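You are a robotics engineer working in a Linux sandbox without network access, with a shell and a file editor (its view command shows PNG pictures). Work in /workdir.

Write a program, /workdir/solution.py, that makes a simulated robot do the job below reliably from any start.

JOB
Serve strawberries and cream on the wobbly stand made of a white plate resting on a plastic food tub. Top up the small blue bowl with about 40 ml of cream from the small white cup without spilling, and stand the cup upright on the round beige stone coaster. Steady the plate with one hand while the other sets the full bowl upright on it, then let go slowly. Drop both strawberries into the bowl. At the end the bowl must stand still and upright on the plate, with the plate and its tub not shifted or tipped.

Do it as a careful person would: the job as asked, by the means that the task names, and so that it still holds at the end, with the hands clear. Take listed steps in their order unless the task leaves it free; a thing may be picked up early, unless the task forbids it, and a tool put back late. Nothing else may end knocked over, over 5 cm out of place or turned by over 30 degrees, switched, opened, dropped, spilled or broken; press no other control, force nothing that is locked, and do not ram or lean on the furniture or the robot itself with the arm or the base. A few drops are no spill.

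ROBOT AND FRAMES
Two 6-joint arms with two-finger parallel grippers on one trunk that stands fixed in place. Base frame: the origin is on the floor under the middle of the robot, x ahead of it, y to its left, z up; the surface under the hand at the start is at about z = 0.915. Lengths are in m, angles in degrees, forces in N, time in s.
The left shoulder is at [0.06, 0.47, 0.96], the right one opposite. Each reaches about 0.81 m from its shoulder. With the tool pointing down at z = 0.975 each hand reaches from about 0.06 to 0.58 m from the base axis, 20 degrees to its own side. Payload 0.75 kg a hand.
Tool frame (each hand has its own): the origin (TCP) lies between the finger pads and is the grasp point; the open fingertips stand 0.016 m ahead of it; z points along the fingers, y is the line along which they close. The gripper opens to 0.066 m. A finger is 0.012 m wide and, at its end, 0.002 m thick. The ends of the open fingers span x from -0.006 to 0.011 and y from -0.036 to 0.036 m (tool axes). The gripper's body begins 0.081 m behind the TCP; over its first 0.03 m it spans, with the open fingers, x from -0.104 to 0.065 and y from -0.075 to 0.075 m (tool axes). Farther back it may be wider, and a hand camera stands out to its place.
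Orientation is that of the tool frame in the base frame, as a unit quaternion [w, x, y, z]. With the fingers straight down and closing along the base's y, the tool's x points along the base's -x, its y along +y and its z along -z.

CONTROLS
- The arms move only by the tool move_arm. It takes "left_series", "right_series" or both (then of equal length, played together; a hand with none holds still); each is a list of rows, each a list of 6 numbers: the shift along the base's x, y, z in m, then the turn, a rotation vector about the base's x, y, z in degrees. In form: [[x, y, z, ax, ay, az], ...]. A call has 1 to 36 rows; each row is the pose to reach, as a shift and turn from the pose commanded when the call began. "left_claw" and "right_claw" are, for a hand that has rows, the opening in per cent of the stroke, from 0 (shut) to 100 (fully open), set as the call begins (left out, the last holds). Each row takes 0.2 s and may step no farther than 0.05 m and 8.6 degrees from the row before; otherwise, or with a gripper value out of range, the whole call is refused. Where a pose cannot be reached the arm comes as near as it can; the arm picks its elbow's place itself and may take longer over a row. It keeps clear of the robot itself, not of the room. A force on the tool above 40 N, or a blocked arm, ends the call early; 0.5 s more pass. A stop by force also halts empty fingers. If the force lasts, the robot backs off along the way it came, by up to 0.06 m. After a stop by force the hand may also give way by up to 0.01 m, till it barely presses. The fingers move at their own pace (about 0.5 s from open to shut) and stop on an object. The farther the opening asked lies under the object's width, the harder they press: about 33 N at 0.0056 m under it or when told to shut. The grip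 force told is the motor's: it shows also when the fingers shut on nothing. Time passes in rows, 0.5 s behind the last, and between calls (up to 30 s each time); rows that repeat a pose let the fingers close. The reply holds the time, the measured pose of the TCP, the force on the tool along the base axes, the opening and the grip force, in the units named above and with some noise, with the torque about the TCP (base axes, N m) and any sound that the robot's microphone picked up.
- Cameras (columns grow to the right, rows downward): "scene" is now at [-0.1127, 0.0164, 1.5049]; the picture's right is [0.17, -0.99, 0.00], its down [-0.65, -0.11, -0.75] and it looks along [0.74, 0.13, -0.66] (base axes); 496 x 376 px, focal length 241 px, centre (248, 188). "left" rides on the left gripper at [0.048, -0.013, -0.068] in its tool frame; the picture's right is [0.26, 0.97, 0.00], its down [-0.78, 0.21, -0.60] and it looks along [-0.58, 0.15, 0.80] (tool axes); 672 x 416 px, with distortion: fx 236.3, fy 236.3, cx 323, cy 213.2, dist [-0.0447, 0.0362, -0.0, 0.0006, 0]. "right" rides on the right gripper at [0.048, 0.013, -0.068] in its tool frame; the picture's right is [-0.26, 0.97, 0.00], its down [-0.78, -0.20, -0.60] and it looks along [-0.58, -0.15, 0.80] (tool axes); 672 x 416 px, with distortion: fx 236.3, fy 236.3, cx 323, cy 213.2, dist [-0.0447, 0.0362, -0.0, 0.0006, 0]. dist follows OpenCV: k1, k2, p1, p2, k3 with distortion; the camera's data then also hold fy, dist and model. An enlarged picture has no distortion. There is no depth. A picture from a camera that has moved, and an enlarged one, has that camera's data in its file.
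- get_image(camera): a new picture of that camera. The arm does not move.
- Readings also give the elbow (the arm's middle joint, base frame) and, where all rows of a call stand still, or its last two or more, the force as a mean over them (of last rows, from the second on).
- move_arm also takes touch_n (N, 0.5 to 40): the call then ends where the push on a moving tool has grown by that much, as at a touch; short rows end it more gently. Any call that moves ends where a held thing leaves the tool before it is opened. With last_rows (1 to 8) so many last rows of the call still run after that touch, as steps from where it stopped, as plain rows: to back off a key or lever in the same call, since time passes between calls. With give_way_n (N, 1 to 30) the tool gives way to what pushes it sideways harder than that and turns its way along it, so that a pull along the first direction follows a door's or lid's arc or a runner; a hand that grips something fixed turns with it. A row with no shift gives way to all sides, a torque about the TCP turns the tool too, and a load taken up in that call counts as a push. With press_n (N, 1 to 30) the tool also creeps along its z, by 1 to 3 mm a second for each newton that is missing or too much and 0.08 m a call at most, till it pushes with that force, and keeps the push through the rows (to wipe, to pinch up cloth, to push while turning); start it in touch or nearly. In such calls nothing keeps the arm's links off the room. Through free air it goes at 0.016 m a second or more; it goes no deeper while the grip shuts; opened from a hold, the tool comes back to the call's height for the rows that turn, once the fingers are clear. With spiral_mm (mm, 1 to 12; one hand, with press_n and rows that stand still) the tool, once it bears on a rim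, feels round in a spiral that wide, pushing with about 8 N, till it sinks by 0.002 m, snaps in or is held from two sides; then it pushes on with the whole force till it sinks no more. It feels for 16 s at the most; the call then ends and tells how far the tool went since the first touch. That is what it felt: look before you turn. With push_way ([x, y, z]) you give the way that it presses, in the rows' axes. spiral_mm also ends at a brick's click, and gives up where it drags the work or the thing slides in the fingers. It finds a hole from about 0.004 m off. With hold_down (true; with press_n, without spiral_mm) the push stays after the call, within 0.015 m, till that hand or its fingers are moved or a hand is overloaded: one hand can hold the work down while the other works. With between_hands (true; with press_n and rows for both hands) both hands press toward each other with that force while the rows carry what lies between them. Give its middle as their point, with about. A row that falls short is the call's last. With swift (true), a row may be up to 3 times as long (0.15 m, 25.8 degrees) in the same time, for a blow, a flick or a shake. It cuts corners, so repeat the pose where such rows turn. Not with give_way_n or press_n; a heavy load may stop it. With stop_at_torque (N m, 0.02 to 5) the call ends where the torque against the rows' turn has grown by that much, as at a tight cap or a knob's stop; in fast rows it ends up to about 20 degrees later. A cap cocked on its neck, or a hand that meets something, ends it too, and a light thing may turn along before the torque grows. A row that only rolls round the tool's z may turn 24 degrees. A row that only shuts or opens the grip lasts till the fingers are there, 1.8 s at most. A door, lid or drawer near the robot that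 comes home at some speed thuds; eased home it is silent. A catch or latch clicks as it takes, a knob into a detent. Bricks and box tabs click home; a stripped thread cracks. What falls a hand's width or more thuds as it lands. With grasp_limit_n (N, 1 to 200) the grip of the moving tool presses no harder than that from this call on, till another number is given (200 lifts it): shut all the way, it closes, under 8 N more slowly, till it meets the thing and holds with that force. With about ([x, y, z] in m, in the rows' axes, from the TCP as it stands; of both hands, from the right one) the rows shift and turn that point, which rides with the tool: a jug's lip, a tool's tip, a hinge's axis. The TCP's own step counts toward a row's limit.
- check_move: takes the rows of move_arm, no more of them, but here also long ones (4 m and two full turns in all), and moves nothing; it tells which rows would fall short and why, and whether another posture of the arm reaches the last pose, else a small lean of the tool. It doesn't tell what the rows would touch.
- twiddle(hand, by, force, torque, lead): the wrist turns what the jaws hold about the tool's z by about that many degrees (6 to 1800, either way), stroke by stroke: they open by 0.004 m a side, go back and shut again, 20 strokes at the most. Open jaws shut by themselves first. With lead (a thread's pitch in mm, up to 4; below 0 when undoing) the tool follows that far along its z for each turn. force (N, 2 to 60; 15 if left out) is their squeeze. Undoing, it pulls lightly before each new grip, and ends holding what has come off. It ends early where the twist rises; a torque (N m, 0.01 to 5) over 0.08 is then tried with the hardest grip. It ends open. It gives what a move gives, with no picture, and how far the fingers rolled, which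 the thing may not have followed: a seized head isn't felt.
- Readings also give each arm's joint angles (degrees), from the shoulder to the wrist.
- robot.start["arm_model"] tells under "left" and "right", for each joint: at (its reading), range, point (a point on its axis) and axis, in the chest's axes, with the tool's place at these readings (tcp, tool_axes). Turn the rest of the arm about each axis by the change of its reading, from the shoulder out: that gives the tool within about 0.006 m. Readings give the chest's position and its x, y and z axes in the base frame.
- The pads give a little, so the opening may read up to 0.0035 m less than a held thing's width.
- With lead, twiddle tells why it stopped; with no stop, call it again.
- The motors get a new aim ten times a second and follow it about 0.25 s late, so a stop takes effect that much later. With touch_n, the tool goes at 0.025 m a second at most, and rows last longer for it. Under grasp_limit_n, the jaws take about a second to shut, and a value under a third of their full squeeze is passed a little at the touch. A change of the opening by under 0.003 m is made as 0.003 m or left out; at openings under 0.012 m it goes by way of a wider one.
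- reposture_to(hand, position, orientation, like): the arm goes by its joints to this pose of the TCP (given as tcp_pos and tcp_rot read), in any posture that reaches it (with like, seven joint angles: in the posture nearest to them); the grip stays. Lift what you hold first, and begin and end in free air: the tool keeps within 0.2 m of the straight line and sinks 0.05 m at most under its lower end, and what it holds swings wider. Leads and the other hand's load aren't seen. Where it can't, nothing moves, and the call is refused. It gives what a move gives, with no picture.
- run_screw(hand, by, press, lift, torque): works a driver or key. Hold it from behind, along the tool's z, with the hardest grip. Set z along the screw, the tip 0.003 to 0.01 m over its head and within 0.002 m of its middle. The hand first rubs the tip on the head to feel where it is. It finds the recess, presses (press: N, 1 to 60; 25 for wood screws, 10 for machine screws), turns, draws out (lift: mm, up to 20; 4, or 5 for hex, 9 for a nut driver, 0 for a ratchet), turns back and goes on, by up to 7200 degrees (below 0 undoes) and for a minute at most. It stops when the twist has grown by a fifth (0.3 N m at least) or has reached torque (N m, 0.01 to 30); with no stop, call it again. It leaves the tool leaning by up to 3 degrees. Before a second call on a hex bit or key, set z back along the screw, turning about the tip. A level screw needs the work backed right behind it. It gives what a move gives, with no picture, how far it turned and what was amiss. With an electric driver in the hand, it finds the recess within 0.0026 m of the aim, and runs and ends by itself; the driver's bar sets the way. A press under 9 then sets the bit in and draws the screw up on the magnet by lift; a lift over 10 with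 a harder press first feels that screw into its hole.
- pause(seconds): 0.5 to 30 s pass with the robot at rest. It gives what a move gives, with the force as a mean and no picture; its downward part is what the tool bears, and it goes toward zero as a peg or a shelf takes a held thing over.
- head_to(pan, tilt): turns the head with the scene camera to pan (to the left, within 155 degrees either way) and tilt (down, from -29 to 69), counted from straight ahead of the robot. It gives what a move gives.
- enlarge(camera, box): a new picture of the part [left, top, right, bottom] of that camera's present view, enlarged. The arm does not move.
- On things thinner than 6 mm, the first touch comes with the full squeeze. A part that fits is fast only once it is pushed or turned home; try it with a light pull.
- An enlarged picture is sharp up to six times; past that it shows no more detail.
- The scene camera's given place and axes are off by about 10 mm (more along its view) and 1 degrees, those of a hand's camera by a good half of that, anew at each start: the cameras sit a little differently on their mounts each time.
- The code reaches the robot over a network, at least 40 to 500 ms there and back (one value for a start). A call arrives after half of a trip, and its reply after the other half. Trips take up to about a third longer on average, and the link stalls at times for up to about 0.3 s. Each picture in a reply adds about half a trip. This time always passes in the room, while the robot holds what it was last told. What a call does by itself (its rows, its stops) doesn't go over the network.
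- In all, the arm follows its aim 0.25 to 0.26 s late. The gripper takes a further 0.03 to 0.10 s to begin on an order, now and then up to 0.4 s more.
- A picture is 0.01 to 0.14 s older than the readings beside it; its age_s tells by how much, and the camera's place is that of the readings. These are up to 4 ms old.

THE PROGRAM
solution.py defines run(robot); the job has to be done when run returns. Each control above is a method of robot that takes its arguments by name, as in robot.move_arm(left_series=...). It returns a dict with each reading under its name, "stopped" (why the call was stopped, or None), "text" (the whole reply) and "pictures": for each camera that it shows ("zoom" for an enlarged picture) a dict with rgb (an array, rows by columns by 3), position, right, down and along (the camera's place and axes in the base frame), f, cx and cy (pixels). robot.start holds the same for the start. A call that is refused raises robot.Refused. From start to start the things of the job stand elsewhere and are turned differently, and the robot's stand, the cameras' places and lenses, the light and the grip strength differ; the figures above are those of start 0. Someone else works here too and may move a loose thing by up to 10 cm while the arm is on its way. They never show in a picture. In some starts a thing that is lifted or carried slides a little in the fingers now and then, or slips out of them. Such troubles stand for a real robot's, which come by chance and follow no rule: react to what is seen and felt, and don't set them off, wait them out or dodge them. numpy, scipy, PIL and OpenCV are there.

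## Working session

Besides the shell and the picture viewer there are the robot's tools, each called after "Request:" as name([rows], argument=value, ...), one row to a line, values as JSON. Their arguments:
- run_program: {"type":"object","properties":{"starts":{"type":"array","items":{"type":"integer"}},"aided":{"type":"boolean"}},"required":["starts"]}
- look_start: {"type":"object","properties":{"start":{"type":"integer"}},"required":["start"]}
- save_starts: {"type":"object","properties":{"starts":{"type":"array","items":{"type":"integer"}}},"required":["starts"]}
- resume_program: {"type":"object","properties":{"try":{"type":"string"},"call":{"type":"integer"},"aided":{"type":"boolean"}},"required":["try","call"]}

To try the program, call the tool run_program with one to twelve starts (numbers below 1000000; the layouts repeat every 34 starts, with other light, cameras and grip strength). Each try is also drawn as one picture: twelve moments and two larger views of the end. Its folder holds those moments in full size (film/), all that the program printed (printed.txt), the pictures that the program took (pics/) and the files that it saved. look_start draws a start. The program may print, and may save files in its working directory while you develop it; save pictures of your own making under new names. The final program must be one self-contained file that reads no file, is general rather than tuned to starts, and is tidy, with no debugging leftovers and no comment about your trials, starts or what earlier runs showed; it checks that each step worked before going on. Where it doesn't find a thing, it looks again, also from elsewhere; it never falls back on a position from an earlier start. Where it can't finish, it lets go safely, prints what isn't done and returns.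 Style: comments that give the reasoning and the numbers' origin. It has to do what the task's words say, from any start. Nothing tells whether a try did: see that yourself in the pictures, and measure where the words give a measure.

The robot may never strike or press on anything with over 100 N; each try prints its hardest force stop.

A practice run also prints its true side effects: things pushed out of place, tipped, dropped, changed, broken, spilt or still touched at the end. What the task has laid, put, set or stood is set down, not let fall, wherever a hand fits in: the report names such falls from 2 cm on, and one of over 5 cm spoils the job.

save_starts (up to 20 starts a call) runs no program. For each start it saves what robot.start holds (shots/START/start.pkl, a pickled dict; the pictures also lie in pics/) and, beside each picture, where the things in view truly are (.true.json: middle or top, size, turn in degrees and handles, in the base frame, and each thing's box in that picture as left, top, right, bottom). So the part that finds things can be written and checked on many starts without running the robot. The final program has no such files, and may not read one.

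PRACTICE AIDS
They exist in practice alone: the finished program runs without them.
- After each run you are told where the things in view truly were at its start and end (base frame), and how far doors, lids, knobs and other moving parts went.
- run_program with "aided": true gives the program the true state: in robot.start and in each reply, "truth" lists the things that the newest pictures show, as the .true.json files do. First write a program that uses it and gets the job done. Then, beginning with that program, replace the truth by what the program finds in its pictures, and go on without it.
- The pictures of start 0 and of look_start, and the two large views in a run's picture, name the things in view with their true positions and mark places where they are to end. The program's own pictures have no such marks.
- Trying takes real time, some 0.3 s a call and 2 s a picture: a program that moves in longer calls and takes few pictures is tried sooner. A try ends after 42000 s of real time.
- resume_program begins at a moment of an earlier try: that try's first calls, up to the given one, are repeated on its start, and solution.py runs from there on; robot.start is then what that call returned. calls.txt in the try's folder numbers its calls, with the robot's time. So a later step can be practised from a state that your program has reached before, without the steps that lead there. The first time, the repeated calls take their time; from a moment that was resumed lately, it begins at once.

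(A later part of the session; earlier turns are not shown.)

```bash
cd /workdir; cat dev/p3_robot.py dev/p4_map.py
```

```text
# ------------------------------------------------------------ arms and head

ROW = 0.2  # seconds
# Top speeds of the TCP in m/s; turns count by the way that they move the wrist.
FREE, CARRY, CLOSE, CREEP = 0.16, 0.07, 0.05, 0.015
# A joint starts to move only once its command leads it by this much, going
# down or up its range. Measured in free air; each arm refines it as it goes.
PLAY = rad([[-0.25, -1.7, -0.9, -0.35, -0.3, -0.4], [0.25, 0.1, 0.05, 0.35, 0.3, 0.4]])


def close_up(robot, camera, whole, model, leeway):
    """An enlarged picture that holds the model's outline with leeway around it."""
    low, high = np.zeros(2), whole.size.astype(float)
    if model:
        _, points, pixels, _ = trace(whole, model)
        if len(points):
            border = leeway * whole.focal / np.median(whole.depth(points))
            low, high = np.clip([pixels.min(0) - border, pixels.max(0) + border], 0, whole.size)
    half = whole.size * np.clip(np.max((high - low) / whole.size), 1 / 6, 1) / 2  # sharp up to six times
    middle = np.clip((low + high) / 2, half, whole.size - half)
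    box = np.clip([middle - half, middle + half], 0, whole.size)
    return View(robot.enlarge(camera=camera, box=box.ravel().tolist())["pictures"]["zoom"])


class Load:
    """A thing in the fingers, with its foot and axes in the tool frame."""

    def __init__(self, item, foot, rot):
        self.item, self.foot, self.rot = item, foot, rot

    def tool_pose(self, foot, axes):
        """The pose of the tool that gives the thing this foot and these axes."""
        rot = axes @ flip(self.rot)
        return foot - apply(rot, self.foot), rot

    def ball(self):
        shape = self.item.shape
        return np.append(self.foot + self.rot[:, Z] * shape.height / 2, shape.size)


class Arm:
    """Moves an arm smoothly and tracks where its hand is on the map.

    `error` is the shift and turn from the read pose to the pose on the map,
    `doubt` its covariance: moves widen it, looks at a mapped thing narrow it.
    """

    def __init__(self, robot, side):
        self.robot, self.side = robot, side
        self.error = np.zeros(6)
        self.doubt = spread(0.015, 0.015, 0.01, rad(3), rad(3), rad(3))
        self.lead = PLAY.copy()
        self.load = None
        self.landmark = None  # the thing that was last looked at
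        self.note(robot.start)
        view = View(robot.start["pictures"][side])
        # The camera in the tool frame: as stated, and as found by calibrate().
        self.stated = self.camera = view.placed((view.eye - self.read_tcp) @ self.read_rot, view.axes @ self.read_rot)
        self.sync()

    def note(self, reply):
        w, x, y, z = reply[f"{self.side}_tcp_rot"]
        self.read_tcp = np.array(reply[f"{self.side}_tcp_pos"], float)
        self.read_rot = Rotation.from_quat([x, y, z, w]).as_matrix()
        self.opening = reply[f"{self.side}_gripper_width"]

    def sync(self):
        """Command the pose that is read, since rows count from a command that no reply tells."""
        self.sent = self.read_tcp, self.read_rot
        x, y, z, w = Rotation.from_matrix(self.read_rot).as_quat()
        self.note(self.robot.reposture_to(hand=self.side, position=self.read_tcp.tolist(), orientation=[w, x, y, z]))

    @property
    def tcp(self):
        return self.read_tcp + self.error[:3]

    @property
    def rot(self):
        return spin(self.error[3:]) @ self.read_rot

    @property
    def joints(self):
        return inverse(self.side, self.tcp, self.rot)

    def hand(self):
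        balls = hand_balls(self.side, self.opening)
        return np.vstack([balls, self.load.ball()]) if self.load else balls

    def balls(self):
        return arm_balls(self.side, self.joints, self.hand())

    def hold(self, item, azimuth):
        """Take over a mapped thing as the load; its x axis is to point to the azimuth."""
        self.load = Load(item, (item.foot - self.tcp) @ self.rot, self.rot.T @ turn(Z, azimuth))
        item.foot = None

    def load_pose(self):
        return self.tcp + self.rot @ self.load.foot, self.rot @ self.load.rot

    # Moving

    def call(self, rows, **options):
        reply = self.robot.move_arm(**{f"{self.side}_series": rows}, **options)
        self.note(reply)
        if reply["stopped"]:
            self.sync()
            raise Trouble(f"the {self.side} arm stopped: {reply['stopped']}")

    def send(self, joints, learn):
        """One call through these joint angles, each command leading by the joint's play."""
        _, tcp, rot = forward(self.side, joints)
        wanted = inverse(self.side, tcp - self.error[:3], spin(-self.error[3:]) @ rot)
        before = inverse(self.side, self.read_tcp, self.read_rot)
        lead = inverse(self.side, *self.sent) - before
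        commands = []
        for target, step in zip(wanted, np.diff([before, *wanted], axis=0)):
            # The lead changes sides within the first 0.15 degrees of a reversal.
            lead = np.clip(lead + step * (self.lead[1] - self.lead[0]) / rad(0.15), *self.lead)
            commands.append(target + lead)
        rows, last = [], np.zeros(6)
        for tcp, rot in zip(*forward(self.side, commands)[1:]):
            row = np.concatenate([tcp - self.sent[0], np.degrees(spin_between(self.sent[1], rot))])
            parts = int(np.max(np.linalg.norm((row - last).reshape(2, 3), axis=1) / [0.045, 8])) + 1
            rows += np.linspace(last, row, parts + 1)[1:].tolist()
            last = row
        start_tcp, start_rot = self.read_tcp, self.read_rot
        self.sent = tcp, rot
        self.call(rows + rows[-1:])
        # The hand's error changes with posture: by about 3 degrees and 6 mm over a long move.
        way = np.linalg.norm(self.read_tcp - start_tcp) / 0.3 + np.linalg.norm(spin_between(start_rot, rot)) / 2
        self.doubt += spread(*[0.006] * 3, *[rad(2.5)] * 3) * way
        if learn:
            seen = commands[-1] - inverse(self.side, self.read_tcp, self.read_rot)
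            at_limit = np.isclose(self.lead, lead)
            surprise = np.clip(seen - lead, -rad(0.8), rad(0.8)) * at_limit.any(0)
            self.lead += surprise * np.where(at_limit, 0.75, 0.35)
            self.lead[1] = np.maximum(self.lead[1], self.lead[0] + rad(0.15))

    def follow(self, path, speed, learn=True):
        """Go along a path of joint angles, in calls that each start and end gently."""
        fractions = np.linspace(0, 1, 41)
        _, tcp, rot = forward(self.side, path(fractions))
        turned = np.linalg.norm(spin_between(rot[:-1], rot[1:]), axis=1)
        way = np.maximum(np.linalg.norm(np.diff(tcp, axis=0), axis=1), 1.5 * HAND * turned)
        way = np.concatenate([[0], np.cumsum(way + 1e-9)])
        rows = np.pi / 2 * way[-1] / speed / ROW
        calls = int(rows / 30) + 1
        for k in range(calls):
            done = (k + eased(int(rows / calls) + 2)) / calls
            self.send(path(np.interp(done * way[-1], way, fractions)), learn)

    def line(self, tcp, rot, speed, learn=True):
        start_tcp, start_rot = self.tcp, self.rot
        turning = spin_between(start_rot, rot)
        self.follow(lambda t: inverse(self.side, start_tcp + (tcp - start_tcp) * t[:, None],
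                                      spin(turning * t[:, None]) @ start_rot), speed, learn)

    def reach(self, tcp, rot, speed, tolerance=0.002):
        """Go straight to a pose, and repeat for what friction has left undone."""
        for _ in range(4):
            self.line(tcp, rot, speed)
            if np.linalg.norm(self.tcp - tcp) < tolerance:
                return
        if np.linalg.norm(self.tcp - tcp) > tolerance + 0.006:
            raise Trouble(f"the {self.side} hand does not get to its place")

    def travel(self, joints, obstacles):
        """Go round the obstacles to a posture; the hand may turn any way meanwhile."""
        path = plan(self.side, self.joints, joints, rad([20, 20, 20, 15, 20, 10]), lambda q: q, self.hand(), obstacles)
        self.follow(path, CARRY * 1.5 if self.load else FREE)

    def carry(self, tcp, rot, obstacles):
        """Go round the obstacles to a pose, turning only about the vertical."""
        swing = spin_between(self.rot, rot)[Z]
        trouble = None
        for angle in (swing, swing - np.copysign(2 * np.pi, swing)):
            def joints_of(state):
                return inverse(self.side, state[..., :3], turn(Z, state[..., 3]) @ rot)
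            try:
                path = plan(self.side, np.append(self.tcp, -angle), np.append(tcp, 0), [0.05, 0.05, 0.04, 0.4],
                            joints_of, self.hand(), obstacles)
            except Trouble as failure:
                trouble = failure
                continue
            self.line(*forward(self.side, path(np.zeros(1))[0])[1:], CLOSE)
            return self.follow(path, CARRY)
        raise trouble

    def grip(self, width, limit=200, seconds=1.0):
        self.call([[0.0] * 6] * round(seconds / ROW), grasp_limit_n=limit,
                  **{f"{self.side}_claw": float(np.clip(100 * width / STROKE, 0, 100))})

    # Seeing

    def mounted(self, view, camera, tcp, rot):
        """The view, with its camera put at the given place on a tool with the given pose."""
        return view.placed(tcp + rot @ camera.eye, camera.axes @ rot.T)

    def look(self, model=None, leeway=0.0):
        """A picture placed on the map, with the fingers marked as hiding what is behind them."""
        view = close_up(self.robot, self.side, self.mounted(self.camera, self.camera, self.tcp, self.rot),
                        model, leeway)
        # A picture tells the read pose with more digits than a reply does.
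        self.read_rot = view.axes.T @ self.stated.axes
        self.read_tcp = view.eye - self.read_rot @ self.stated.eye
        view = self.mounted(view, self.camera, self.tcp, self.rot)
        for sign in (-1, 1):
            view.cover(self.tcp + finger_hull(sign, self.opening) @ self.rot.T, 0.001)
        return view

    def check_load(self):
        """See how the load lies in the fingers now; tells whether it is there."""
        load, shape = self.load, self.load.item.shape
        view = self.look(shape.at(*self.load_pose()), 0.012).placed(self.camera.eye, self.camera.axes)
        fit = Fit(lambda x: view.moved(x, np.zeros(3)), shape.at(load.foot, load.rot), np.zeros(6),
                  spread(*[0.004] * 3, *[rad(5)] * 3), 0.01 * view.focal / view.depth(load.ball()[:3]))
        if fit.holds(0.45, 0.25):
            back = spin(-fit.mean[3:])
            load.foot, load.rot = back @ (load.foot - fit.mean[:3]), back @ load.rot
        return fit.holds(0.45, 0.25)

    def calibrate(self):
        """Find the camera's true place on the hand from the open fingertips."""
        model = finger_edges(self.opening)
        view = close_up(self.robot, self.side, self.stated, model, 0.02).placed(self.stated.eye, self.stated.axes)
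        fit = Fit(lambda x: view.moved(x, view.eye), model, np.zeros(6), spread(*[0.006] * 3, *[rad(0.6)] * 3),
                  0.018 * view.focal / view.depth(np.zeros(3)))
        if not fit.holds(0.7, 0.9):
            raise Trouble(f"the {self.side} camera does not show the fingertips clearly")
        self.camera = self.stated.moved(fit.mean, self.stated.eye)


class Head:
    """The scene camera; `error` is its shift and turn on the mount, in its own axes."""

    def __init__(self, robot, arms):
        self.robot, self.arms = robot, arms
        self.error = np.zeros(6)
        self.angles = self.whole = None

    def turn_to(self, angles):
        if angles != self.angles:
            self.robot.head_to(pan=angles[0], tilt=angles[1])
            self.angles = angles
            self.whole = View(self.robot.get_image(camera="scene")["pictures"]["scene"])

    def corrected(self, view):
        return view.moved((self.error.reshape(2, 3) @ view.axes).ravel(), view.eye)

    def look(self, model=None, leeway=0.0):
        view = self.corrected(close_up(self.robot, "scene", self.corrected(self.whole), model, leeway))
        for arm in self.arms:
            view.cover_balls(*arm.balls())
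        return view


# --------------------------------------------------------------------- map

# Pan and tilt in degrees: first the view of the whole counter, then others.
HEAD_POSES = [(-8, 42), (-26, 46), (14, 46), (-8, 33)]


class Item:
    """A thing on the map. Its foot is None while it is in a hand or not found."""

    def __init__(self, shape, level=COUNTER):
        self.shape, self.level, self.foot = shape, level, None
        self.name = shape.name

    @property
    def model(self):
        return self.shape.at(self.foot)

    @property
    def top(self):
        return self.foot + UP * self.shape.height


class Scene:
    """Where the things stand, as the head camera sees them."""

    def __init__(self, head, arms):
        self.head, self.arms = head, arms
        self.plate = Item(PLATE, COUNTER + TUB_HEIGHT)
        self.bowl, self.cup, self.coaster = Item(BOWL), Item(CUP), Item(COASTER)
        self.berries = [Item(BERRY), Item(BERRY)]
        self.items = [self.plate, self.bowl, self.cup, self.coaster, *self.berries]
        self.television = None
        self.levelled = False

    def standing(self, but=None):
        return [item for item in self.items if item.foot is not None and item is not but]

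    def obstacles(self, arm, target=None, leeway=0.0):
        """What the arm must clear; the fingertips may come close to the target and the counter.

        The margins cover the map's error and the arm's sag; leeway adds to them.
        """
        def about(item, obstacle):
            return sparing(obstacle) if item is target else obstacle

        found = [sparing(counter_top(0.014 + leeway)) if target else counter_top(0.03 + leeway)]
        for item in self.standing():
            lift = PLATE_FLOOR if item is self.plate else 0  # the plate's rim overhangs
            found.append(about(item, post(item.foot + UP * lift, item.shape.radius, item.shape.height - lift,
                                          0.012 + leeway)))
        if self.plate.foot is not None:
            found.append(about(self.plate, post(self.plate.foot - UP * TUB_HEIGHT, TUB_RADIUS, TUB_HEIGHT,
                                                0.012 + leeway)))
        if self.television is not None:
            found += television_blocks(self.television, leeway)
        return found + [ball_cluster(*other.balls(), 0.03 + leeway) for other in self.arms if other is not arm]

    def hide(self, view, item, foot):
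        """Mark what other things hide of an item at this foot."""
        for other in self.standing(but=item):
            if abs(other.top[Z] - foot[Z] - item.shape.height) > 0.015 and view.eye[Z] > other.top[Z]:
                in_front = other.top[Z] > foot[Z] + item.shape.height
            else:
                in_front = apart(view.eye, other.foot) < apart(view.eye, foot)
            if in_front and other is not self.coaster:
                view.cover(other.shape.surface(other.foot), 0.002)

    def measure(self, eye, item, guess, leeway):
        """Fit the item's outline near a guess, in an enlarged picture; gives the foot, or None."""
        model = item.shape.at(guess)
        view = eye.look(model, leeway)
        self.hide(view, item, guess)
        search = leeway * view.focal / view.depth(guess)
        if item is self.plate and not self.levelled:
            # The plate's known size and height tell how the head camera is truly tilted, and how high.
            fit = Fit(lambda x: view.moved(np.append(x[:3] - [x[6], x[7], 0], x[3:6]), view.eye), model, np.zeros(8),
                      spread(*[0.01] * 3, *[rad(1)] * 3, 0.05, 0.05), search)
            if not fit.holds(0.75, 0.7):
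                return None
            self.head.error += (fit.mean[:6].reshape(2, 3) @ view.axes.T).ravel()
            self.levelled = True
            return guess + [*fit.mean[6:], 0]
        fit = fit_on_counter(view, model, search)
        return guess + [*fit.mean[:2], 0] if fit.holds(0.6) else None

    def seek(self, eye, item):
        """Search one camera's whole view for the item."""
        whole = eye.look()
        for other in self.standing(but=item):
            whole.cover(other.shape.surface(other.foot), 0.001)
        for guess in candidates(whole, item.shape, item.level):
            foot = self.measure(eye, item, guess, 0.022)
            if foot is not None and all(apart(foot, other.foot) > 0.02 for other in self.standing(but=item)):
                return foot
        return None

    def locate(self, item):
        """Make sure of the item's place: where it was, else anywhere, from several sides."""
        self.head.turn_to(HEAD_POSES[0])
        if item.foot is not None:
            item.foot = self.measure(self.head, item, item.foot, 0.012)
        for angles in HEAD_POSES:
            if item.foot is None:
                self.head.turn_to(angles)
                item.foot = self.seek(self.head, item)
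        self.head.turn_to(HEAD_POSES[0])
        return item.foot is not None

    def find_television(self):
        for angles in HEAD_POSES:
            self.head.turn_to(angles)
            corner = television_corner(self.head.look())
            if corner is not None:
                view = self.head.look(television_edges(corner), 0.04)
                fit = fit_on_counter(view, television_edges(corner), 0.03 * view.focal / view.depth(corner))
                self.television = corner + [*fit.mean[:2], 0] if fit.holds(0.5) else corner
                return

    def sight(self, arm, item):
        """Correct the hand's place on the map by what its camera shows of the item."""
        if arm.landmark is not item:
            arm.doubt += spread(0.004, 0.004, 0.002, 0, 0, 0)  # the map's error from thing to thing
            arm.landmark = item
        sigma = np.sqrt(np.diag(arm.doubt))
        leeway = 0.006 + 2 * np.hypot(sigma[:3].max(), sigma[3:].max() * np.linalg.norm(item.top - arm.tcp))
        view = arm.look(item.model, leeway)
        self.hide(view, item, item.foot)
        if arm.load:
            view.cover(arm.load.item.shape.surface(*arm.load_pose()), 0.002)
        tcp = arm.tcp
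        fit = Fit(lambda x: view.moved(x, tcp), item.model, np.zeros(6), arm.doubt,
                  leeway * view.focal / np.linalg.norm(item.top - view.eye))
        if not fit.holds(0.55, 0.25):
            raise Trouble(f"the {arm.side} camera does not show the {item.name} where it was")
        arm.error = np.append(arm.error[:3] + fit.mean[:3],
                              spin_between(np.eye(3), spin(fit.mean[3:]) @ spin(arm.error[3:])))
        arm.doubt = fit.cov + spread(*[0.0005] * 3, *[rad(0.2)] * 3)
```

```bash
cd /workdir; cat dev/p5_job.py dev/wrap.py
```

```text
# --------------------------------------------------------------------- job

AZIMUTHS = rad(np.arange(-180, 180, 7.5))
PAD = np.array([0.0035, 0, 0.008])  # middle of the fingers' last 16 mm, in the tool frame
CUP_GRIP = 0.033  # TCP above the cup's foot: the pads then lie on its belly
RIM_OPENING = 0.024  # leaves 10 mm on either side of the bowl's wall
PORTION = 40e-6  # cubic metres of cream
# Folded in front of the shoulder and turned outward, an arm leaves the head's view free.
TUCKED = {"left": rad([20, -37, 106, 0, 111, 0]), "right": rad([-20, -37, 106, 0, 111, 0])}


def way_in(tcp, rot, distances):
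    """Poses on the straight way along the fingers to a pose, on a new last axis."""
    return tcp[..., None, :] - np.array(distances)[:, None] * rot[..., None, :, Z], rot[..., None, :, :]


def rate(side, poses, hand, obstacles):
    """Merit of each option: by the least room over its poses, and a little by its wrist's twist."""
    joints = inverse(side, *poses)
    twist = np.sum(joints[..., [3, 5]] ** 2, -1).max(-1)
    return merit(rooms(side, joints, hand, obstacles).min(-2)) - 0.03 * twist


def best(merits):
    return np.unravel_index(np.argmax(merits), merits.shape)


def around(spot, distance):
    """A spot, and six more at a distance round it; each with a small cost for being off."""
    offsets = np.vstack([np.zeros(3), heading(np.arange(6) * np.pi / 3)])
    return spot + distance * offsets, 0.3 * np.linalg.norm(offsets, axis=1)


def pouring_pose(load, bowl, azimuth, twist, tilt):
    """The cup's lip just short of the bowl's middle, its lowest point 10 mm over the rim.

    It pours toward the azimuth, while the fingers point by the twist beside that.
    """
    axes = turn(Z, azimuth) @ turn(Y, tilt)
    foot_radius = CUP.profile[0, 0]
    hanging = np.maximum(CUP.height * np.cos(tilt) - (CUP.top_radius - foot_radius) * np.sin(tilt), 0.012)
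    lip = bowl.top - 0.005 * heading(azimuth) + UP * (0.010 + hanging)[..., None]
    return load.tool_pose(lip - apply(axes, [CUP.top_radius, 0, CUP.height]), axes @ turn(Z, twist))


def rim_pinch(bowl, pitch, side, depth):
    """The bowl pinched by its left (side 1) or right wall, the fingertips this deep under the rim."""
    rot = turn(X, -side * BOWL_FLARE) @ aim(0, pitch)
    height = BOWL.height - depth + 0.010  # the tips end 10 mm under the pads' middle
    tcp = np.array([0, side * (Gauge.radius(height) + BOWL_WALL / 2), height]) - rot @ PAD
    return Load(bowl, -tcp @ rot, rot.T)


class Gauge:
    """Measures the cream added to the bowl by its level on the far wall, seen from the head."""

    HEIGHTS = np.arange(0.006, 0.058, 0.00025)

    def __init__(self, scene):
        self.scene = scene
        self.first = self.levels()
        if np.sum(~np.isnan(self.first)) < 8:
            raise Trouble("the cream's level in the bowl does not show")
        self.level = np.nanmedian(self.first)

    @staticmethod
    def radius(height):
        return BOWL.profile[0, 0] - BOWL_WALL + height * np.tan(BOWL_FLARE)

    def levels(self):
        """Height of the cream's edge along the far wall; nan where it is hidden."""
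        bowl = self.scene.bowl
        view = self.scene.head.look(bowl.model, 0.006)
        self.scene.hide(view, bowl, bowl.foot)
        fit = fit_on_counter(view, bowl.model, 0.004 * view.focal / view.depth(bowl.foot))
        angles = bearing(bowl.foot - view.eye) + rad(np.linspace(-66, 66, 45))
        levels = np.full(len(angles), np.nan)
        if not fit.holds(0.6, 0.3):
            return levels
        wall = heading(angles)[:, None] * self.radius(self.HEIGHTS)[:, None] + UP * self.HEIGHTS[:, None]
        pixels = fit.view_of(fit.mean).project(bowl.foot + wall)
        teal = np.minimum(sample(view.measure(TEAL), pixels), 0.6)
        rough, fine = (ndimage.gaussian_filter1d(teal, sigma, order=1) for sigma in (8, 2))
        for k, peak in enumerate(rough.argmax(1)):
            near = slice(max(peak - 8, 0), peak + 9)
            if rough[k, peak] > 0.007 and view.shows(pixels[k, near.start:]).all():
                levels[k] = np.average(self.HEIGHTS[near], weights=np.maximum(fine[k, near], 1e-6) ** 2)
        return levels

    def added(self):
        """The volume added since the first look, or None if the level is hidden."""
        rises = self.levels() - self.first
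        if np.sum(~np.isnan(rises)) < 8:
            return None
        rise = np.nanmedian(rises)
        self.level = np.nanmedian(self.first) + rise
        return np.pi * self.radius(self.level - rise / 2) ** 2 * rise


class Job:
    def __init__(self, robot):
        self.robot = robot
        self.left, self.right = self.arms = Arm(robot, "left"), Arm(robot, "right")
        self.head = Head(robot, self.arms)
        self.scene = Scene(self.head, self.arms)
        self.gauge = None
        self.added = 0.0

    # Pieces that several steps use

    def tuck_blind(self, arm):
        """Draw the hand straight back to the shoulder, which needs no map; then turn aside."""
        start, goal = arm.joints, TUCKED[arm.side]
        folded = np.array([start[0], *goal[1:5], start[5]])
        arm.follow(lambda t: start + (folded - start) * t[:, None], FREE)
        arm.follow(lambda t: folded + (goal - folded) * t[:, None], FREE)

    def tuck(self, arm):
        arm.travel(TUCKED[arm.side], self.scene.obstacles(arm, leeway=0.01))

    def introduce(self, arm, item):
        """From well above an item, find the hand's camera and then the hand itself on the map."""
        obstacles = self.scene.obstacles(arm, leeway=0.03)
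        rots = aim(AZIMUTHS[:, None], rad([65, 75, 85]))
        poses = way_in(item.top, rots, [0.15])
        joints = inverse(arm.side, *poses)[best(rate(arm.side, poses, arm.hand(), obstacles))][0]
        arm.grip(STROKE, seconds=0.4)
        arm.travel(joints, obstacles)
        arm.calibrate()
        self.scene.sight(arm, item)

    def approach(self, arm, item, tcp, rot, distances):
        """Come in along the fingers, with a look at the item from each distance."""
        stops = way_in(tcp, rot, distances)[0]
        arm.travel(inverse(arm.side, stops[0], rot), self.scene.obstacles(arm, leeway=0.005))
        self.scene.sight(arm, item)
        for stop in stops[1:]:
            arm.reach(stop, rot, CLOSE, 0.003)
            self.scene.sight(arm, item)
        if np.linalg.norm(arm.tcp - stops[-1]) > 0.002:
            arm.reach(stops[-1], rot, CLOSE, 0.0015)
            self.scene.sight(arm, item)
        arm.reach(tcp, rot, CLOSE, 0.0015)

    def touch_down(self, arm, tcp, rot):
        """Lower by small steps till the hand stops following: friction hides the force of a touch."""
        for height in np.arange(0.004, -0.016, -0.002):
            arm.line(tcp + UP * height, rot, CREEP, learn=False)
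            if arm.tcp[Z] - tcp[Z] - height > 0.0035:
                return
        raise Trouble(f"the {arm.load.item.name} finds no support")

    def rate_places(self, load, spots, opening, target):
        """Merit of standing the load on each spot, turned to each azimuth, and drawing back."""
        arm = self.right
        poses = way_in(*load.tool_pose(spots[:, None], turn(Z, AZIMUTHS)), [0, 0.03, 0.06])
        return rate(arm.side, poses, hand_balls(arm.side, opening), self.scene.obstacles(arm, target))

    def set_down(self, target, spot, azimuth, over):
        """Carry the right hand's load to a spot on the target, and lower it till it stands."""
        arm, axes = self.right, turn(Z, azimuth)
        arm.carry(*arm.load.tool_pose(spot + UP * over, axes), self.scene.obstacles(arm))
        arm.check_load()
        for height in (0.025, 0.008):
            self.scene.sight(arm, target)
            arm.reach(*arm.load.tool_pose(spot + UP * height, axes), CLOSE)
        self.touch_down(arm, *arm.load.tool_pose(spot, axes))
        item = arm.load.item
        item.level = spot[Z]
        item.foot = np.append(arm.load_pose()[0][:2], item.level)
        arm.load = None

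    # The cup

    def choose_pour(self, load):
        """Merit, azimuth and twist of the best way to pour."""
        arm, twists = self.right, rad([0, -15, 15, -30, 30])
        poses = pouring_pose(load, self.scene.bowl, AZIMUTHS[:, None, None], twists[:, None], rad([0, 25, 45, 68]))
        merits = rate(arm.side, poses, hand_balls(arm.side, 2 * CUP.radius), self.scene.obstacles(arm))
        merits -= 2 * twists ** 2
        return merits.max(), AZIMUTHS[best(merits)[0]], twists[best(merits)[1]]

    def choose_cup_grasp(self):
        """The cup keeps its pitch in the hand, so that must suit taking, pouring and setting down."""
        arm, scene, options = self.right, self.scene, []
        spots, costs = around(scene.coaster.top, 0.011)
        for pitch in rad([36, 39, 42, 46, 50, 55, 62]):
            load = Load(scene.cup, -UP * CUP_GRIP @ aim(0, pitch), aim(0, pitch).T)
            take = rate(arm.side, way_in(*load.tool_pose(scene.cup.foot, turn(Z, AZIMUTHS)), [0, 0.04, 0.09]),
                        hand_balls(arm.side, STROKE), scene.obstacles(arm, scene.cup))
            put = self.rate_places(load, spots, STROKE, scene.coaster) - costs[:, None]
            options.append((take.max() + self.choose_pour(load)[0] + put.max(), AZIMUTHS[take.argmax()], pitch))
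        return max(options)[1:]

    def take_cup(self):
        arm, cup = self.right, self.scene.cup
        azimuth, pitch = self.choose_cup_grasp()
        arm.grip(STROKE, seconds=0.4)
        self.approach(arm, cup, cup.foot + UP * CUP_GRIP, aim(azimuth, pitch), [0.09, 0.055, 0.03])
        arm.grip(0, limit=30, seconds=1.6)
        if not 0.050 < arm.opening < 0.063:
            raise Trouble("the fingers did not close on the cup")
        arm.hold(cup, azimuth)
        arm.check_load()
        foot, _ = arm.load_pose()
        arm.reach(*arm.load.tool_pose(foot + UP * 0.04, turn(Z, azimuth)), CLOSE, 0.004)
        if not arm.check_load():
            raise Trouble("the cup is not in the hand")

    def pour(self):
        arm, scene = self.right, self.scene
        _, azimuth, twist = self.choose_pour(arm.load)

        def pose(tilt, lift=0.0):
            tcp, rot = pouring_pose(arm.load, scene.bowl, azimuth, twist, np.asarray(tilt))
            return tcp + UP * lift, rot

        def tip(start, end, speed):
            arm.follow(lambda t: inverse(arm.side, *pose(start + (end - start) * t)), speed)

        arm.carry(*pose(0.0, 0.02), scene.obstacles(arm))
        arm.check_load()
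        for _ in range(2):
            scene.sight(arm, scene.bowl)
            arm.reach(*pose(0.0), CLOSE)
        tilt, most = 0.0, rad(14)
        while self.added < PORTION - 1.5e-6 and most < rad(95):
            most += rad(np.clip((PORTION - self.added) / 3e-6, 1, 9))
            tip(tilt, most, CLOSE)
            tilt = most
            self.robot.pause(seconds=2.0)
            added = self.gauge.added()
            if added is None:
                tilt -= rad(10)
                tip(most, tilt, CARRY)
                arm.line(*pose(tilt, 0.06), CARRY)
                added = self.gauge.added()
                arm.reach(*pose(tilt), CARRY, 0.003)
            if added is None:
                raise Trouble("the cream's level in the bowl is hidden")
            self.added = added
        tip(tilt, 0.0, CARRY)
        arm.reach(*pose(0.0, 0.02), CLOSE, 0.005)

    def stand_cup(self):
        arm, scene = self.right, self.scene
        spots, costs = around(scene.coaster.top, 0.011)
        spot, azimuth = best(self.rate_places(arm.load, spots, STROKE, scene.coaster) - costs[:, None])
        self.set_down(scene.coaster, spots[spot], AZIMUTHS[azimuth], 0.06)
        arm.grip(STROKE)
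        scene.sight(arm, scene.cup)
        arm.line(arm.tcp - 0.07 * arm.rot[:, Z], arm.rot, CLOSE)

    # The plate and the bowl

    def choose_plate_pinch(self):
        """The fingers lie flat on the flange, the camera above it; they may come in slantwise."""
        arm, plate = self.left, self.scene.plate
        slants = rad([0, -15, 15, -30, 30])
        rots = turn(Z, AZIMUTHS[:, None]) @ turn(Y, FLANGE_SLOPE) @ turn(Z, slants) @ aim(0, 0, -np.pi / 2)
        tcps = plate.foot + UP * 0.0168 - 0.086 * heading(AZIMUTHS[:, None]) - rots @ PAD
        merits = rate(arm.side, way_in(tcps, rots, [0, 0.025, 0.05]), hand_balls(arm.side, 0.02),
                      self.scene.obstacles(arm, plate)) - slants ** 2
        return tcps[best(merits)], rots[best(merits)]

    def steady_plate(self):
        arm, plate = self.left, self.scene.plate
        tcp, rot = self.choose_plate_pinch()
        arm.grip(0.04, seconds=0.4)
        above = tcp - 0.05 * rot[:, Z] + UP * 0.05
        arm.travel(inverse(arm.side, above, rot), self.scene.obstacles(arm, leeway=0.005))
        self.scene.sight(arm, plate)
        for distance in (0.05, 0.028):
            arm.reach(tcp - distance * rot[:, Z], rot, CLOSE)
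            self.scene.sight(arm, plate)
        arm.grip(0.018, seconds=0.6)
        arm.reach(tcp, rot, CLOSE, 0.001)
        self.scene.sight(arm, plate)
        arm.reach(tcp, rot, CREEP, 0.001)
        arm.grip(0.002, seconds=1.6)

    def release_plate(self):
        arm = self.left
        for width in (0.012, 0.018):
            arm.grip(width, seconds=0.8)
        arm.line(arm.tcp - 0.04 * arm.rot[:, Z], arm.rot, CREEP * 2)
        arm.line(arm.tcp + UP * 0.06, arm.rot, CARRY)

    def clear_of_plate(self):
        """Where the bowl can rise past the plate's rim."""
        bowl, plate = self.scene.bowl, self.scene.plate
        missing = PLATE.radius + BOWL.radius + 0.025 - apart(bowl.foot, plate.foot)
        return bowl.foot + max(missing, 0) * heading(bearing(bowl.foot - plate.foot))

    def choose_bowl_grasp(self):
        arm, scene, options = self.right, self.scene, []
        depth = np.clip(BOWL.height - self.gauge.level - 0.002, 0.014, 0.022)
        hand, obstacles = hand_balls(arm.side, RIM_OPENING), scene.obstacles(arm, scene.bowl)
        raised = self.clear_of_plate() + UP * np.array([0.01, 0.11])[:, None]
        for side in (-1, 1):
            for pitch in rad([50, 60, 70, 80, 90]):
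                load = rim_pinch(scene.bowl, pitch, side, depth)
                take = rate(arm.side, way_in(*load.tool_pose(scene.bowl.foot, turn(Z, AZIMUTHS)), [0, 0.04, 0.08]),
                            hand, obstacles)
                take += rate(arm.side, load.tool_pose(raised, turn(Z, AZIMUTHS[:, None])), hand, obstacles)
                put = self.rate_places(load, scene.plate.foot[None] + UP * PLATE_FLOOR, RIM_OPENING, scene.plate)
                options.append((take.max() + put.max(), AZIMUTHS[take.argmax()], load))
        return max(options, key=lambda option: option[0])[1:]

    def take_bowl(self):
        arm, bowl = self.right, self.scene.bowl
        azimuth, load = self.choose_bowl_grasp()
        axes, clear = turn(Z, azimuth), self.clear_of_plate()
        arm.grip(RIM_OPENING, seconds=0.4)
        self.approach(arm, bowl, *load.tool_pose(bowl.foot, axes), [0.08, 0.05, 0.025])
        arm.grip(0, seconds=1.2)
        start = bowl.foot
        arm.hold(bowl, azimuth)
        arm.check_load()
        arm.reach(*arm.load.tool_pose(start + UP * 0.008, axes), CREEP, 0.003)
        if not arm.check_load():
            raise Trouble("the bowl is not in the hand")
        arm.reach(*arm.load.tool_pose(clear + UP * 0.010, axes), CLOSE, 0.004)
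        arm.reach(*arm.load.tool_pose(clear + UP * 0.115, axes), CLOSE, 0.006)

    def serve_bowl(self):
        arm, plate = self.right, self.scene.plate
        spot = plate.foot + UP * PLATE_FLOOR
        azimuth = AZIMUTHS[self.rate_places(arm.load, spot[None], RIM_OPENING, plate).argmax()]
        self.set_down(plate, spot, azimuth, 0.045)
        for width in (0.012, 0.018, RIM_OPENING):
            arm.grip(width, seconds=0.8)
        arm.line(arm.tcp - 0.03 * arm.rot[:, Z], arm.rot, CREEP)
        arm.line(arm.tcp - 0.04 * arm.rot[:, Z], arm.rot, CLOSE)

    # The strawberries

    def choose_berry_grasp(self, berry):
        arm = self.left
        pitches = rad([50, 60, 70, 80, 90])
        rots = aim(AZIMUTHS[:, None], pitches)
        tcps = berry.foot + UP * 0.013 - rots @ PAD  # where it is widest
        merits = rate(arm.side, way_in(tcps, rots, [0, 0.045, 0.09]), hand_balls(arm.side, 0.052),
                      self.scene.obstacles(arm, berry)) - 0.5 * (pitches - rad(70)) ** 2
        return tcps[best(merits)], rots[best(merits)]

    def take_berry(self, berry):
        arm = self.left
        tcp, rot = self.choose_berry_grasp(berry)
        arm.grip(0.052, seconds=0.4)
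        self.approach(arm, berry, tcp, rot, [0.09, 0.045])
        arm.grip(0, limit=4, seconds=2.4)
        if not 0.018 < arm.opening < 0.042:
            raise Trouble("the fingers did not close on the strawberry")
        arm.hold(berry, 0.0)
        arm.line(tcp + UP * 0.06, rot, CARRY)

    def choose_drop(self):
        """A pose with the pads just over the bowl's mouth: as low and as central as the arm's reach allows."""
        arm, bowl = self.left, self.scene.bowl
        spots, costs = around(bowl.top, 0.012)
        heights = np.array([0.014, 0.024, 0.036])
        rots = aim(AZIMUTHS[:, None, None], rad([8, 16, 25, 35, 50, 65])[:, None], rad([0, -90, 90]))
        tcps = (spots[:, None] + UP * heights[:, None])[:, :, None, None, None] - rots @ PAD
        merits = rate(arm.side, (tcps[..., None, :], rots[..., None, :, :]), hand_balls(arm.side, 0.045),
                      self.scene.obstacles(arm, bowl))
        choice = best(merits - (costs[:, None] + 30 * heights)[..., None, None, None])
        return tcps[choice], rots[choice[2:]]

    def drop_berry(self):
        arm, scene = self.left, self.scene
        tcp, rot = self.choose_drop()
        arm.travel(inverse(arm.side, tcp + UP * 0.04, rot), scene.obstacles(arm, leeway=0.005))
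        for height in (0.015, 0):
            scene.sight(arm, scene.bowl)
            arm.reach(tcp + UP * height, rot, CLOSE, 0.003)
        arm.load = None
        arm.grip(0.045, limit=4)
        arm.line(tcp + UP * 0.04, rot, CARRY)

    def survey(self):
        for arm in self.arms:
            self.tuck_blind(arm)
        for item in self.scene.items:
            self.scene.locate(item)
        self.scene.find_television()
        self.head.turn_to(HEAD_POSES[0])


def run(robot):
    job = Job(robot)
    job.survey()
    job.gauge = Gauge(job.scene)
    job.introduce(job.right, job.scene.plate)
    job.take_cup()
    job.pour()
    job.stand_cup()
    job.introduce(job.left, min(job.scene.berries, key=lambda b: apart(b.foot, SHOULDER["left"])))
    job.steady_plate()
    job.take_bowl()
    job.serve_bowl()
    job.tuck(job.right)
    job.release_plate()
    for berry in job.scene.berries:
        job.take_berry(berry)
        job.drop_berry()
    job.tuck(job.left)


# ======================= DEV ONLY =======================
import sys, time, pickle, traceback
np.set_printoptions(precision=1, suppress=True, linewidth=220)
_S = dict(n=0, t=0.0, truth={}, calls=0)
_LOG = open('log.txt', 'w')
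def log(*a):
    print(f"[{_S['t']:6.1f} c{_S['calls']}]", *a, file=_LOG, flush=True)
def _overlay(fit, label):
    v = fit.view_of(fit.mean); im = np.ascontiguousarray(v.rgb.copy()); m = v.covered > 0
    im[m] = (im[m] * 0.7).astype(np.uint8) + np.uint8([0, 0, 60])
    c, p, px0, n = trace(fit.view_of(fit.prior), fit.model)
    for u in px0[::3]:
        if np.all(np.abs(u) < 5000): cv2.circle(im, tuple(int(round(x)) for x in u), 1, (255, 255, 0), -1)
    c, p, px, n = trace(v, fit.model)
    if len(p):
        per = 1e-3 * v.focal / np.median(v.depth(p)); fine = max(1.5, .6 * per); d, f = nearest_edges(v, c, px, n, fine, per); good = f & (np.abs(d) < .7 * fine)
        for u, g in zip(px, good):
            if np.all(np.abs(u) < 5000): cv2.circle(im, tuple(int(round(x)) for x in u), 1, (0, 255, 0) if g else (255, 0, 255), -1)
    cv2.putText(im, f'{label} {fit.support:.2f} {fit.seen:.2f}', (5, im.shape[0] - 8), 0, .6, (255, 255, 0), 2)
    return im
_fit_init = Fit.__init__
def _fit(self, view_of, model, mean, cov, search):
    _fit_init(self, view_of, model, mean, cov, search)
    f = sys._getframe(1)
    if f.f_code.co_name == 'fit_on_counter': f = f.f_back
    it = f.f_locals.get('item'); label = f.f_code.co_name + ('_' + it.name[:5] if it is not None else '')
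    _S['n'] += 1
    cv2.imwrite(f"f{_S['n']:03d}_{label}.jpg", _overlay(self, label)[..., ::-1], [1, 88])
    x = self.mean
    log(f"  f{_S['n']:03d} {label} sup {self.support:.2f} seen {self.seen:.2f} d", x[:3] * 1000, np.degrees(x[3:6]) if len(x) > 3 else '')
Fit.__init__ = _fit
def _wrap(cls, name, after=None, before=None):
    old = getattr(cls, name)
    def new(self, *a, **k):
        if before: before(self, a)
        try:
            r = old(self, *a, **k)
        except Trouble as e:
            log('TROUBLE in', name, e); raise
        if after: after(self, a, r)
        return r
    setattr(cls, name, new)
def _ang(r): return np.degrees([bearing(r[:, Z]), -np.arcsin(np.clip(r[Z, Z], -1, 1))]).round()
for _n in [n for n, f in vars(Job).items() if callable(f) and not n.startswith(('_', 'choose', 'rate', 'clear'))]:
    _wrap(Job, _n, before=lambda s, a, n=_n: log('==', n, *[getattr(x, 'name', getattr(x, 'side', '')) for x in a]))
_wrap(Arm, 'line', after=lambda s, a, r: log(f'    line {s.side[0]} to', a[0] * 1000, _ang(a[1]), 'miss', (s.tcp - a[0]) * 1000, np.degrees(spin_between(a[1], s.rot))))
_wrap(Arm, 'travel', after=lambda s, a, r: log(f'    travel {s.side[0]} q', np.degrees(a[0]).round(), 'miss', (s.tcp - forward(s.side, a[0])[1]) * 1000, 'lead', np.degrees(s.lead).round(1).tolist()))
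_wrap(Arm, 'grip', after=lambda s, a, r: log(f'    grip {s.side[0]}', a, '->', s.opening, _S['last'][s.side + '_grasp_force']))
_wrap(Scene, 'sight', after=lambda s, a, r: log(f'    {a[0].side[0]} error', a[0].error[:3] * 1000, np.degrees(a[0].error[3:]), 'tcp', a[0].tcp * 1000))
_wrap(Arm, 'check_load', after=lambda s, a, r: s.load and log('    load', r, s.load.foot * 1000, 'foot', s.load_pose()[0] * 1000, 'axis', np.degrees(s.load_pose()[1][:2, Z])))
_wrap(Gauge, 'added', after=lambda s, a, r: log('    gauge', None if r is None else round(r * 1e6, 1), 'level', round(s.level * 1000, 2)))
_wrap(Gauge, 'levels', after=lambda s, a, r: log('    levels', int(np.sum(~np.isnan(r))), (r * 1000)[::3]))
def _near(foot, key):
    c = [np.array(v) for k, v in _S['truth'].items() if key in k[0]]
    return (foot - min(c, key=lambda p: apart(p, foot)))[:2] * 1000 if c and foot is not None else ''
_wrap(Scene, 'locate', after=lambda s, a, r: log('    located', a[0].name, None if a[0].foot is None else a[0].foot * 1000, 'vs truth', _near(a[0].foot, a[0].name)))
_wrap(Scene, 'find_television', after=lambda s, a, r: log('    tv', None if s.television is None else (s.television - s.plate.foot)[:2] * 1000, 'head', s.head.error[:3] * 1000, np.degrees(s.head.error[3:])))
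class _Robot:
    def __init__(self, robot):
        self._r = robot; self.start = robot.start; self.Refused = robot.Refused; self._note(robot.start)
    def _note(self, r):
        _S['t'] = r.get('time', _S['t'])
        if 'left_grasp_force' in r: _S['last'] = r
        seen = {}
        for t in r.get('truth') or []:
            k = (t['name'], seen.get(t['name'], 0)); seen[t['name']] = k[1] + 1
            old = _S['truth'].get(k); _S['truth'][k] = t['centre']
            if old is not None and 'strawberry' not in k[0] and (np.abs(np.subtract(old, t['centre'])).max() > 0.0006 or _S.get(k) != t.get('tilt')): log('      truth', k[0], np.array(t['centre']) * 1000, 'tilt', t.get('tilt'))
            _S[k] = t.get('tilt')
        if r.get('stopped'): log('STOPPED', r['stopped'])
        for line in r.get('text', '').split('\n'):
            if 'sound' in line.lower() or 'thud' in line.lower(): log('SOUND', line)
    def __getattr__(self, name):
        def call(*a, **k):
            r = getattr(self._r, name)(*a, **k); _S['calls'] += 1; self._note(r); return r
        return call
_run = run
def run(robot):
    t = time.time()
    try:
        _run(_Robot(robot))
    except Exception:
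        log(traceback.format_exc()); print(traceback.format_exc()[-600:])
    log('real time', round(time.time() - t), 'cpu', round(time.process_time()))
```

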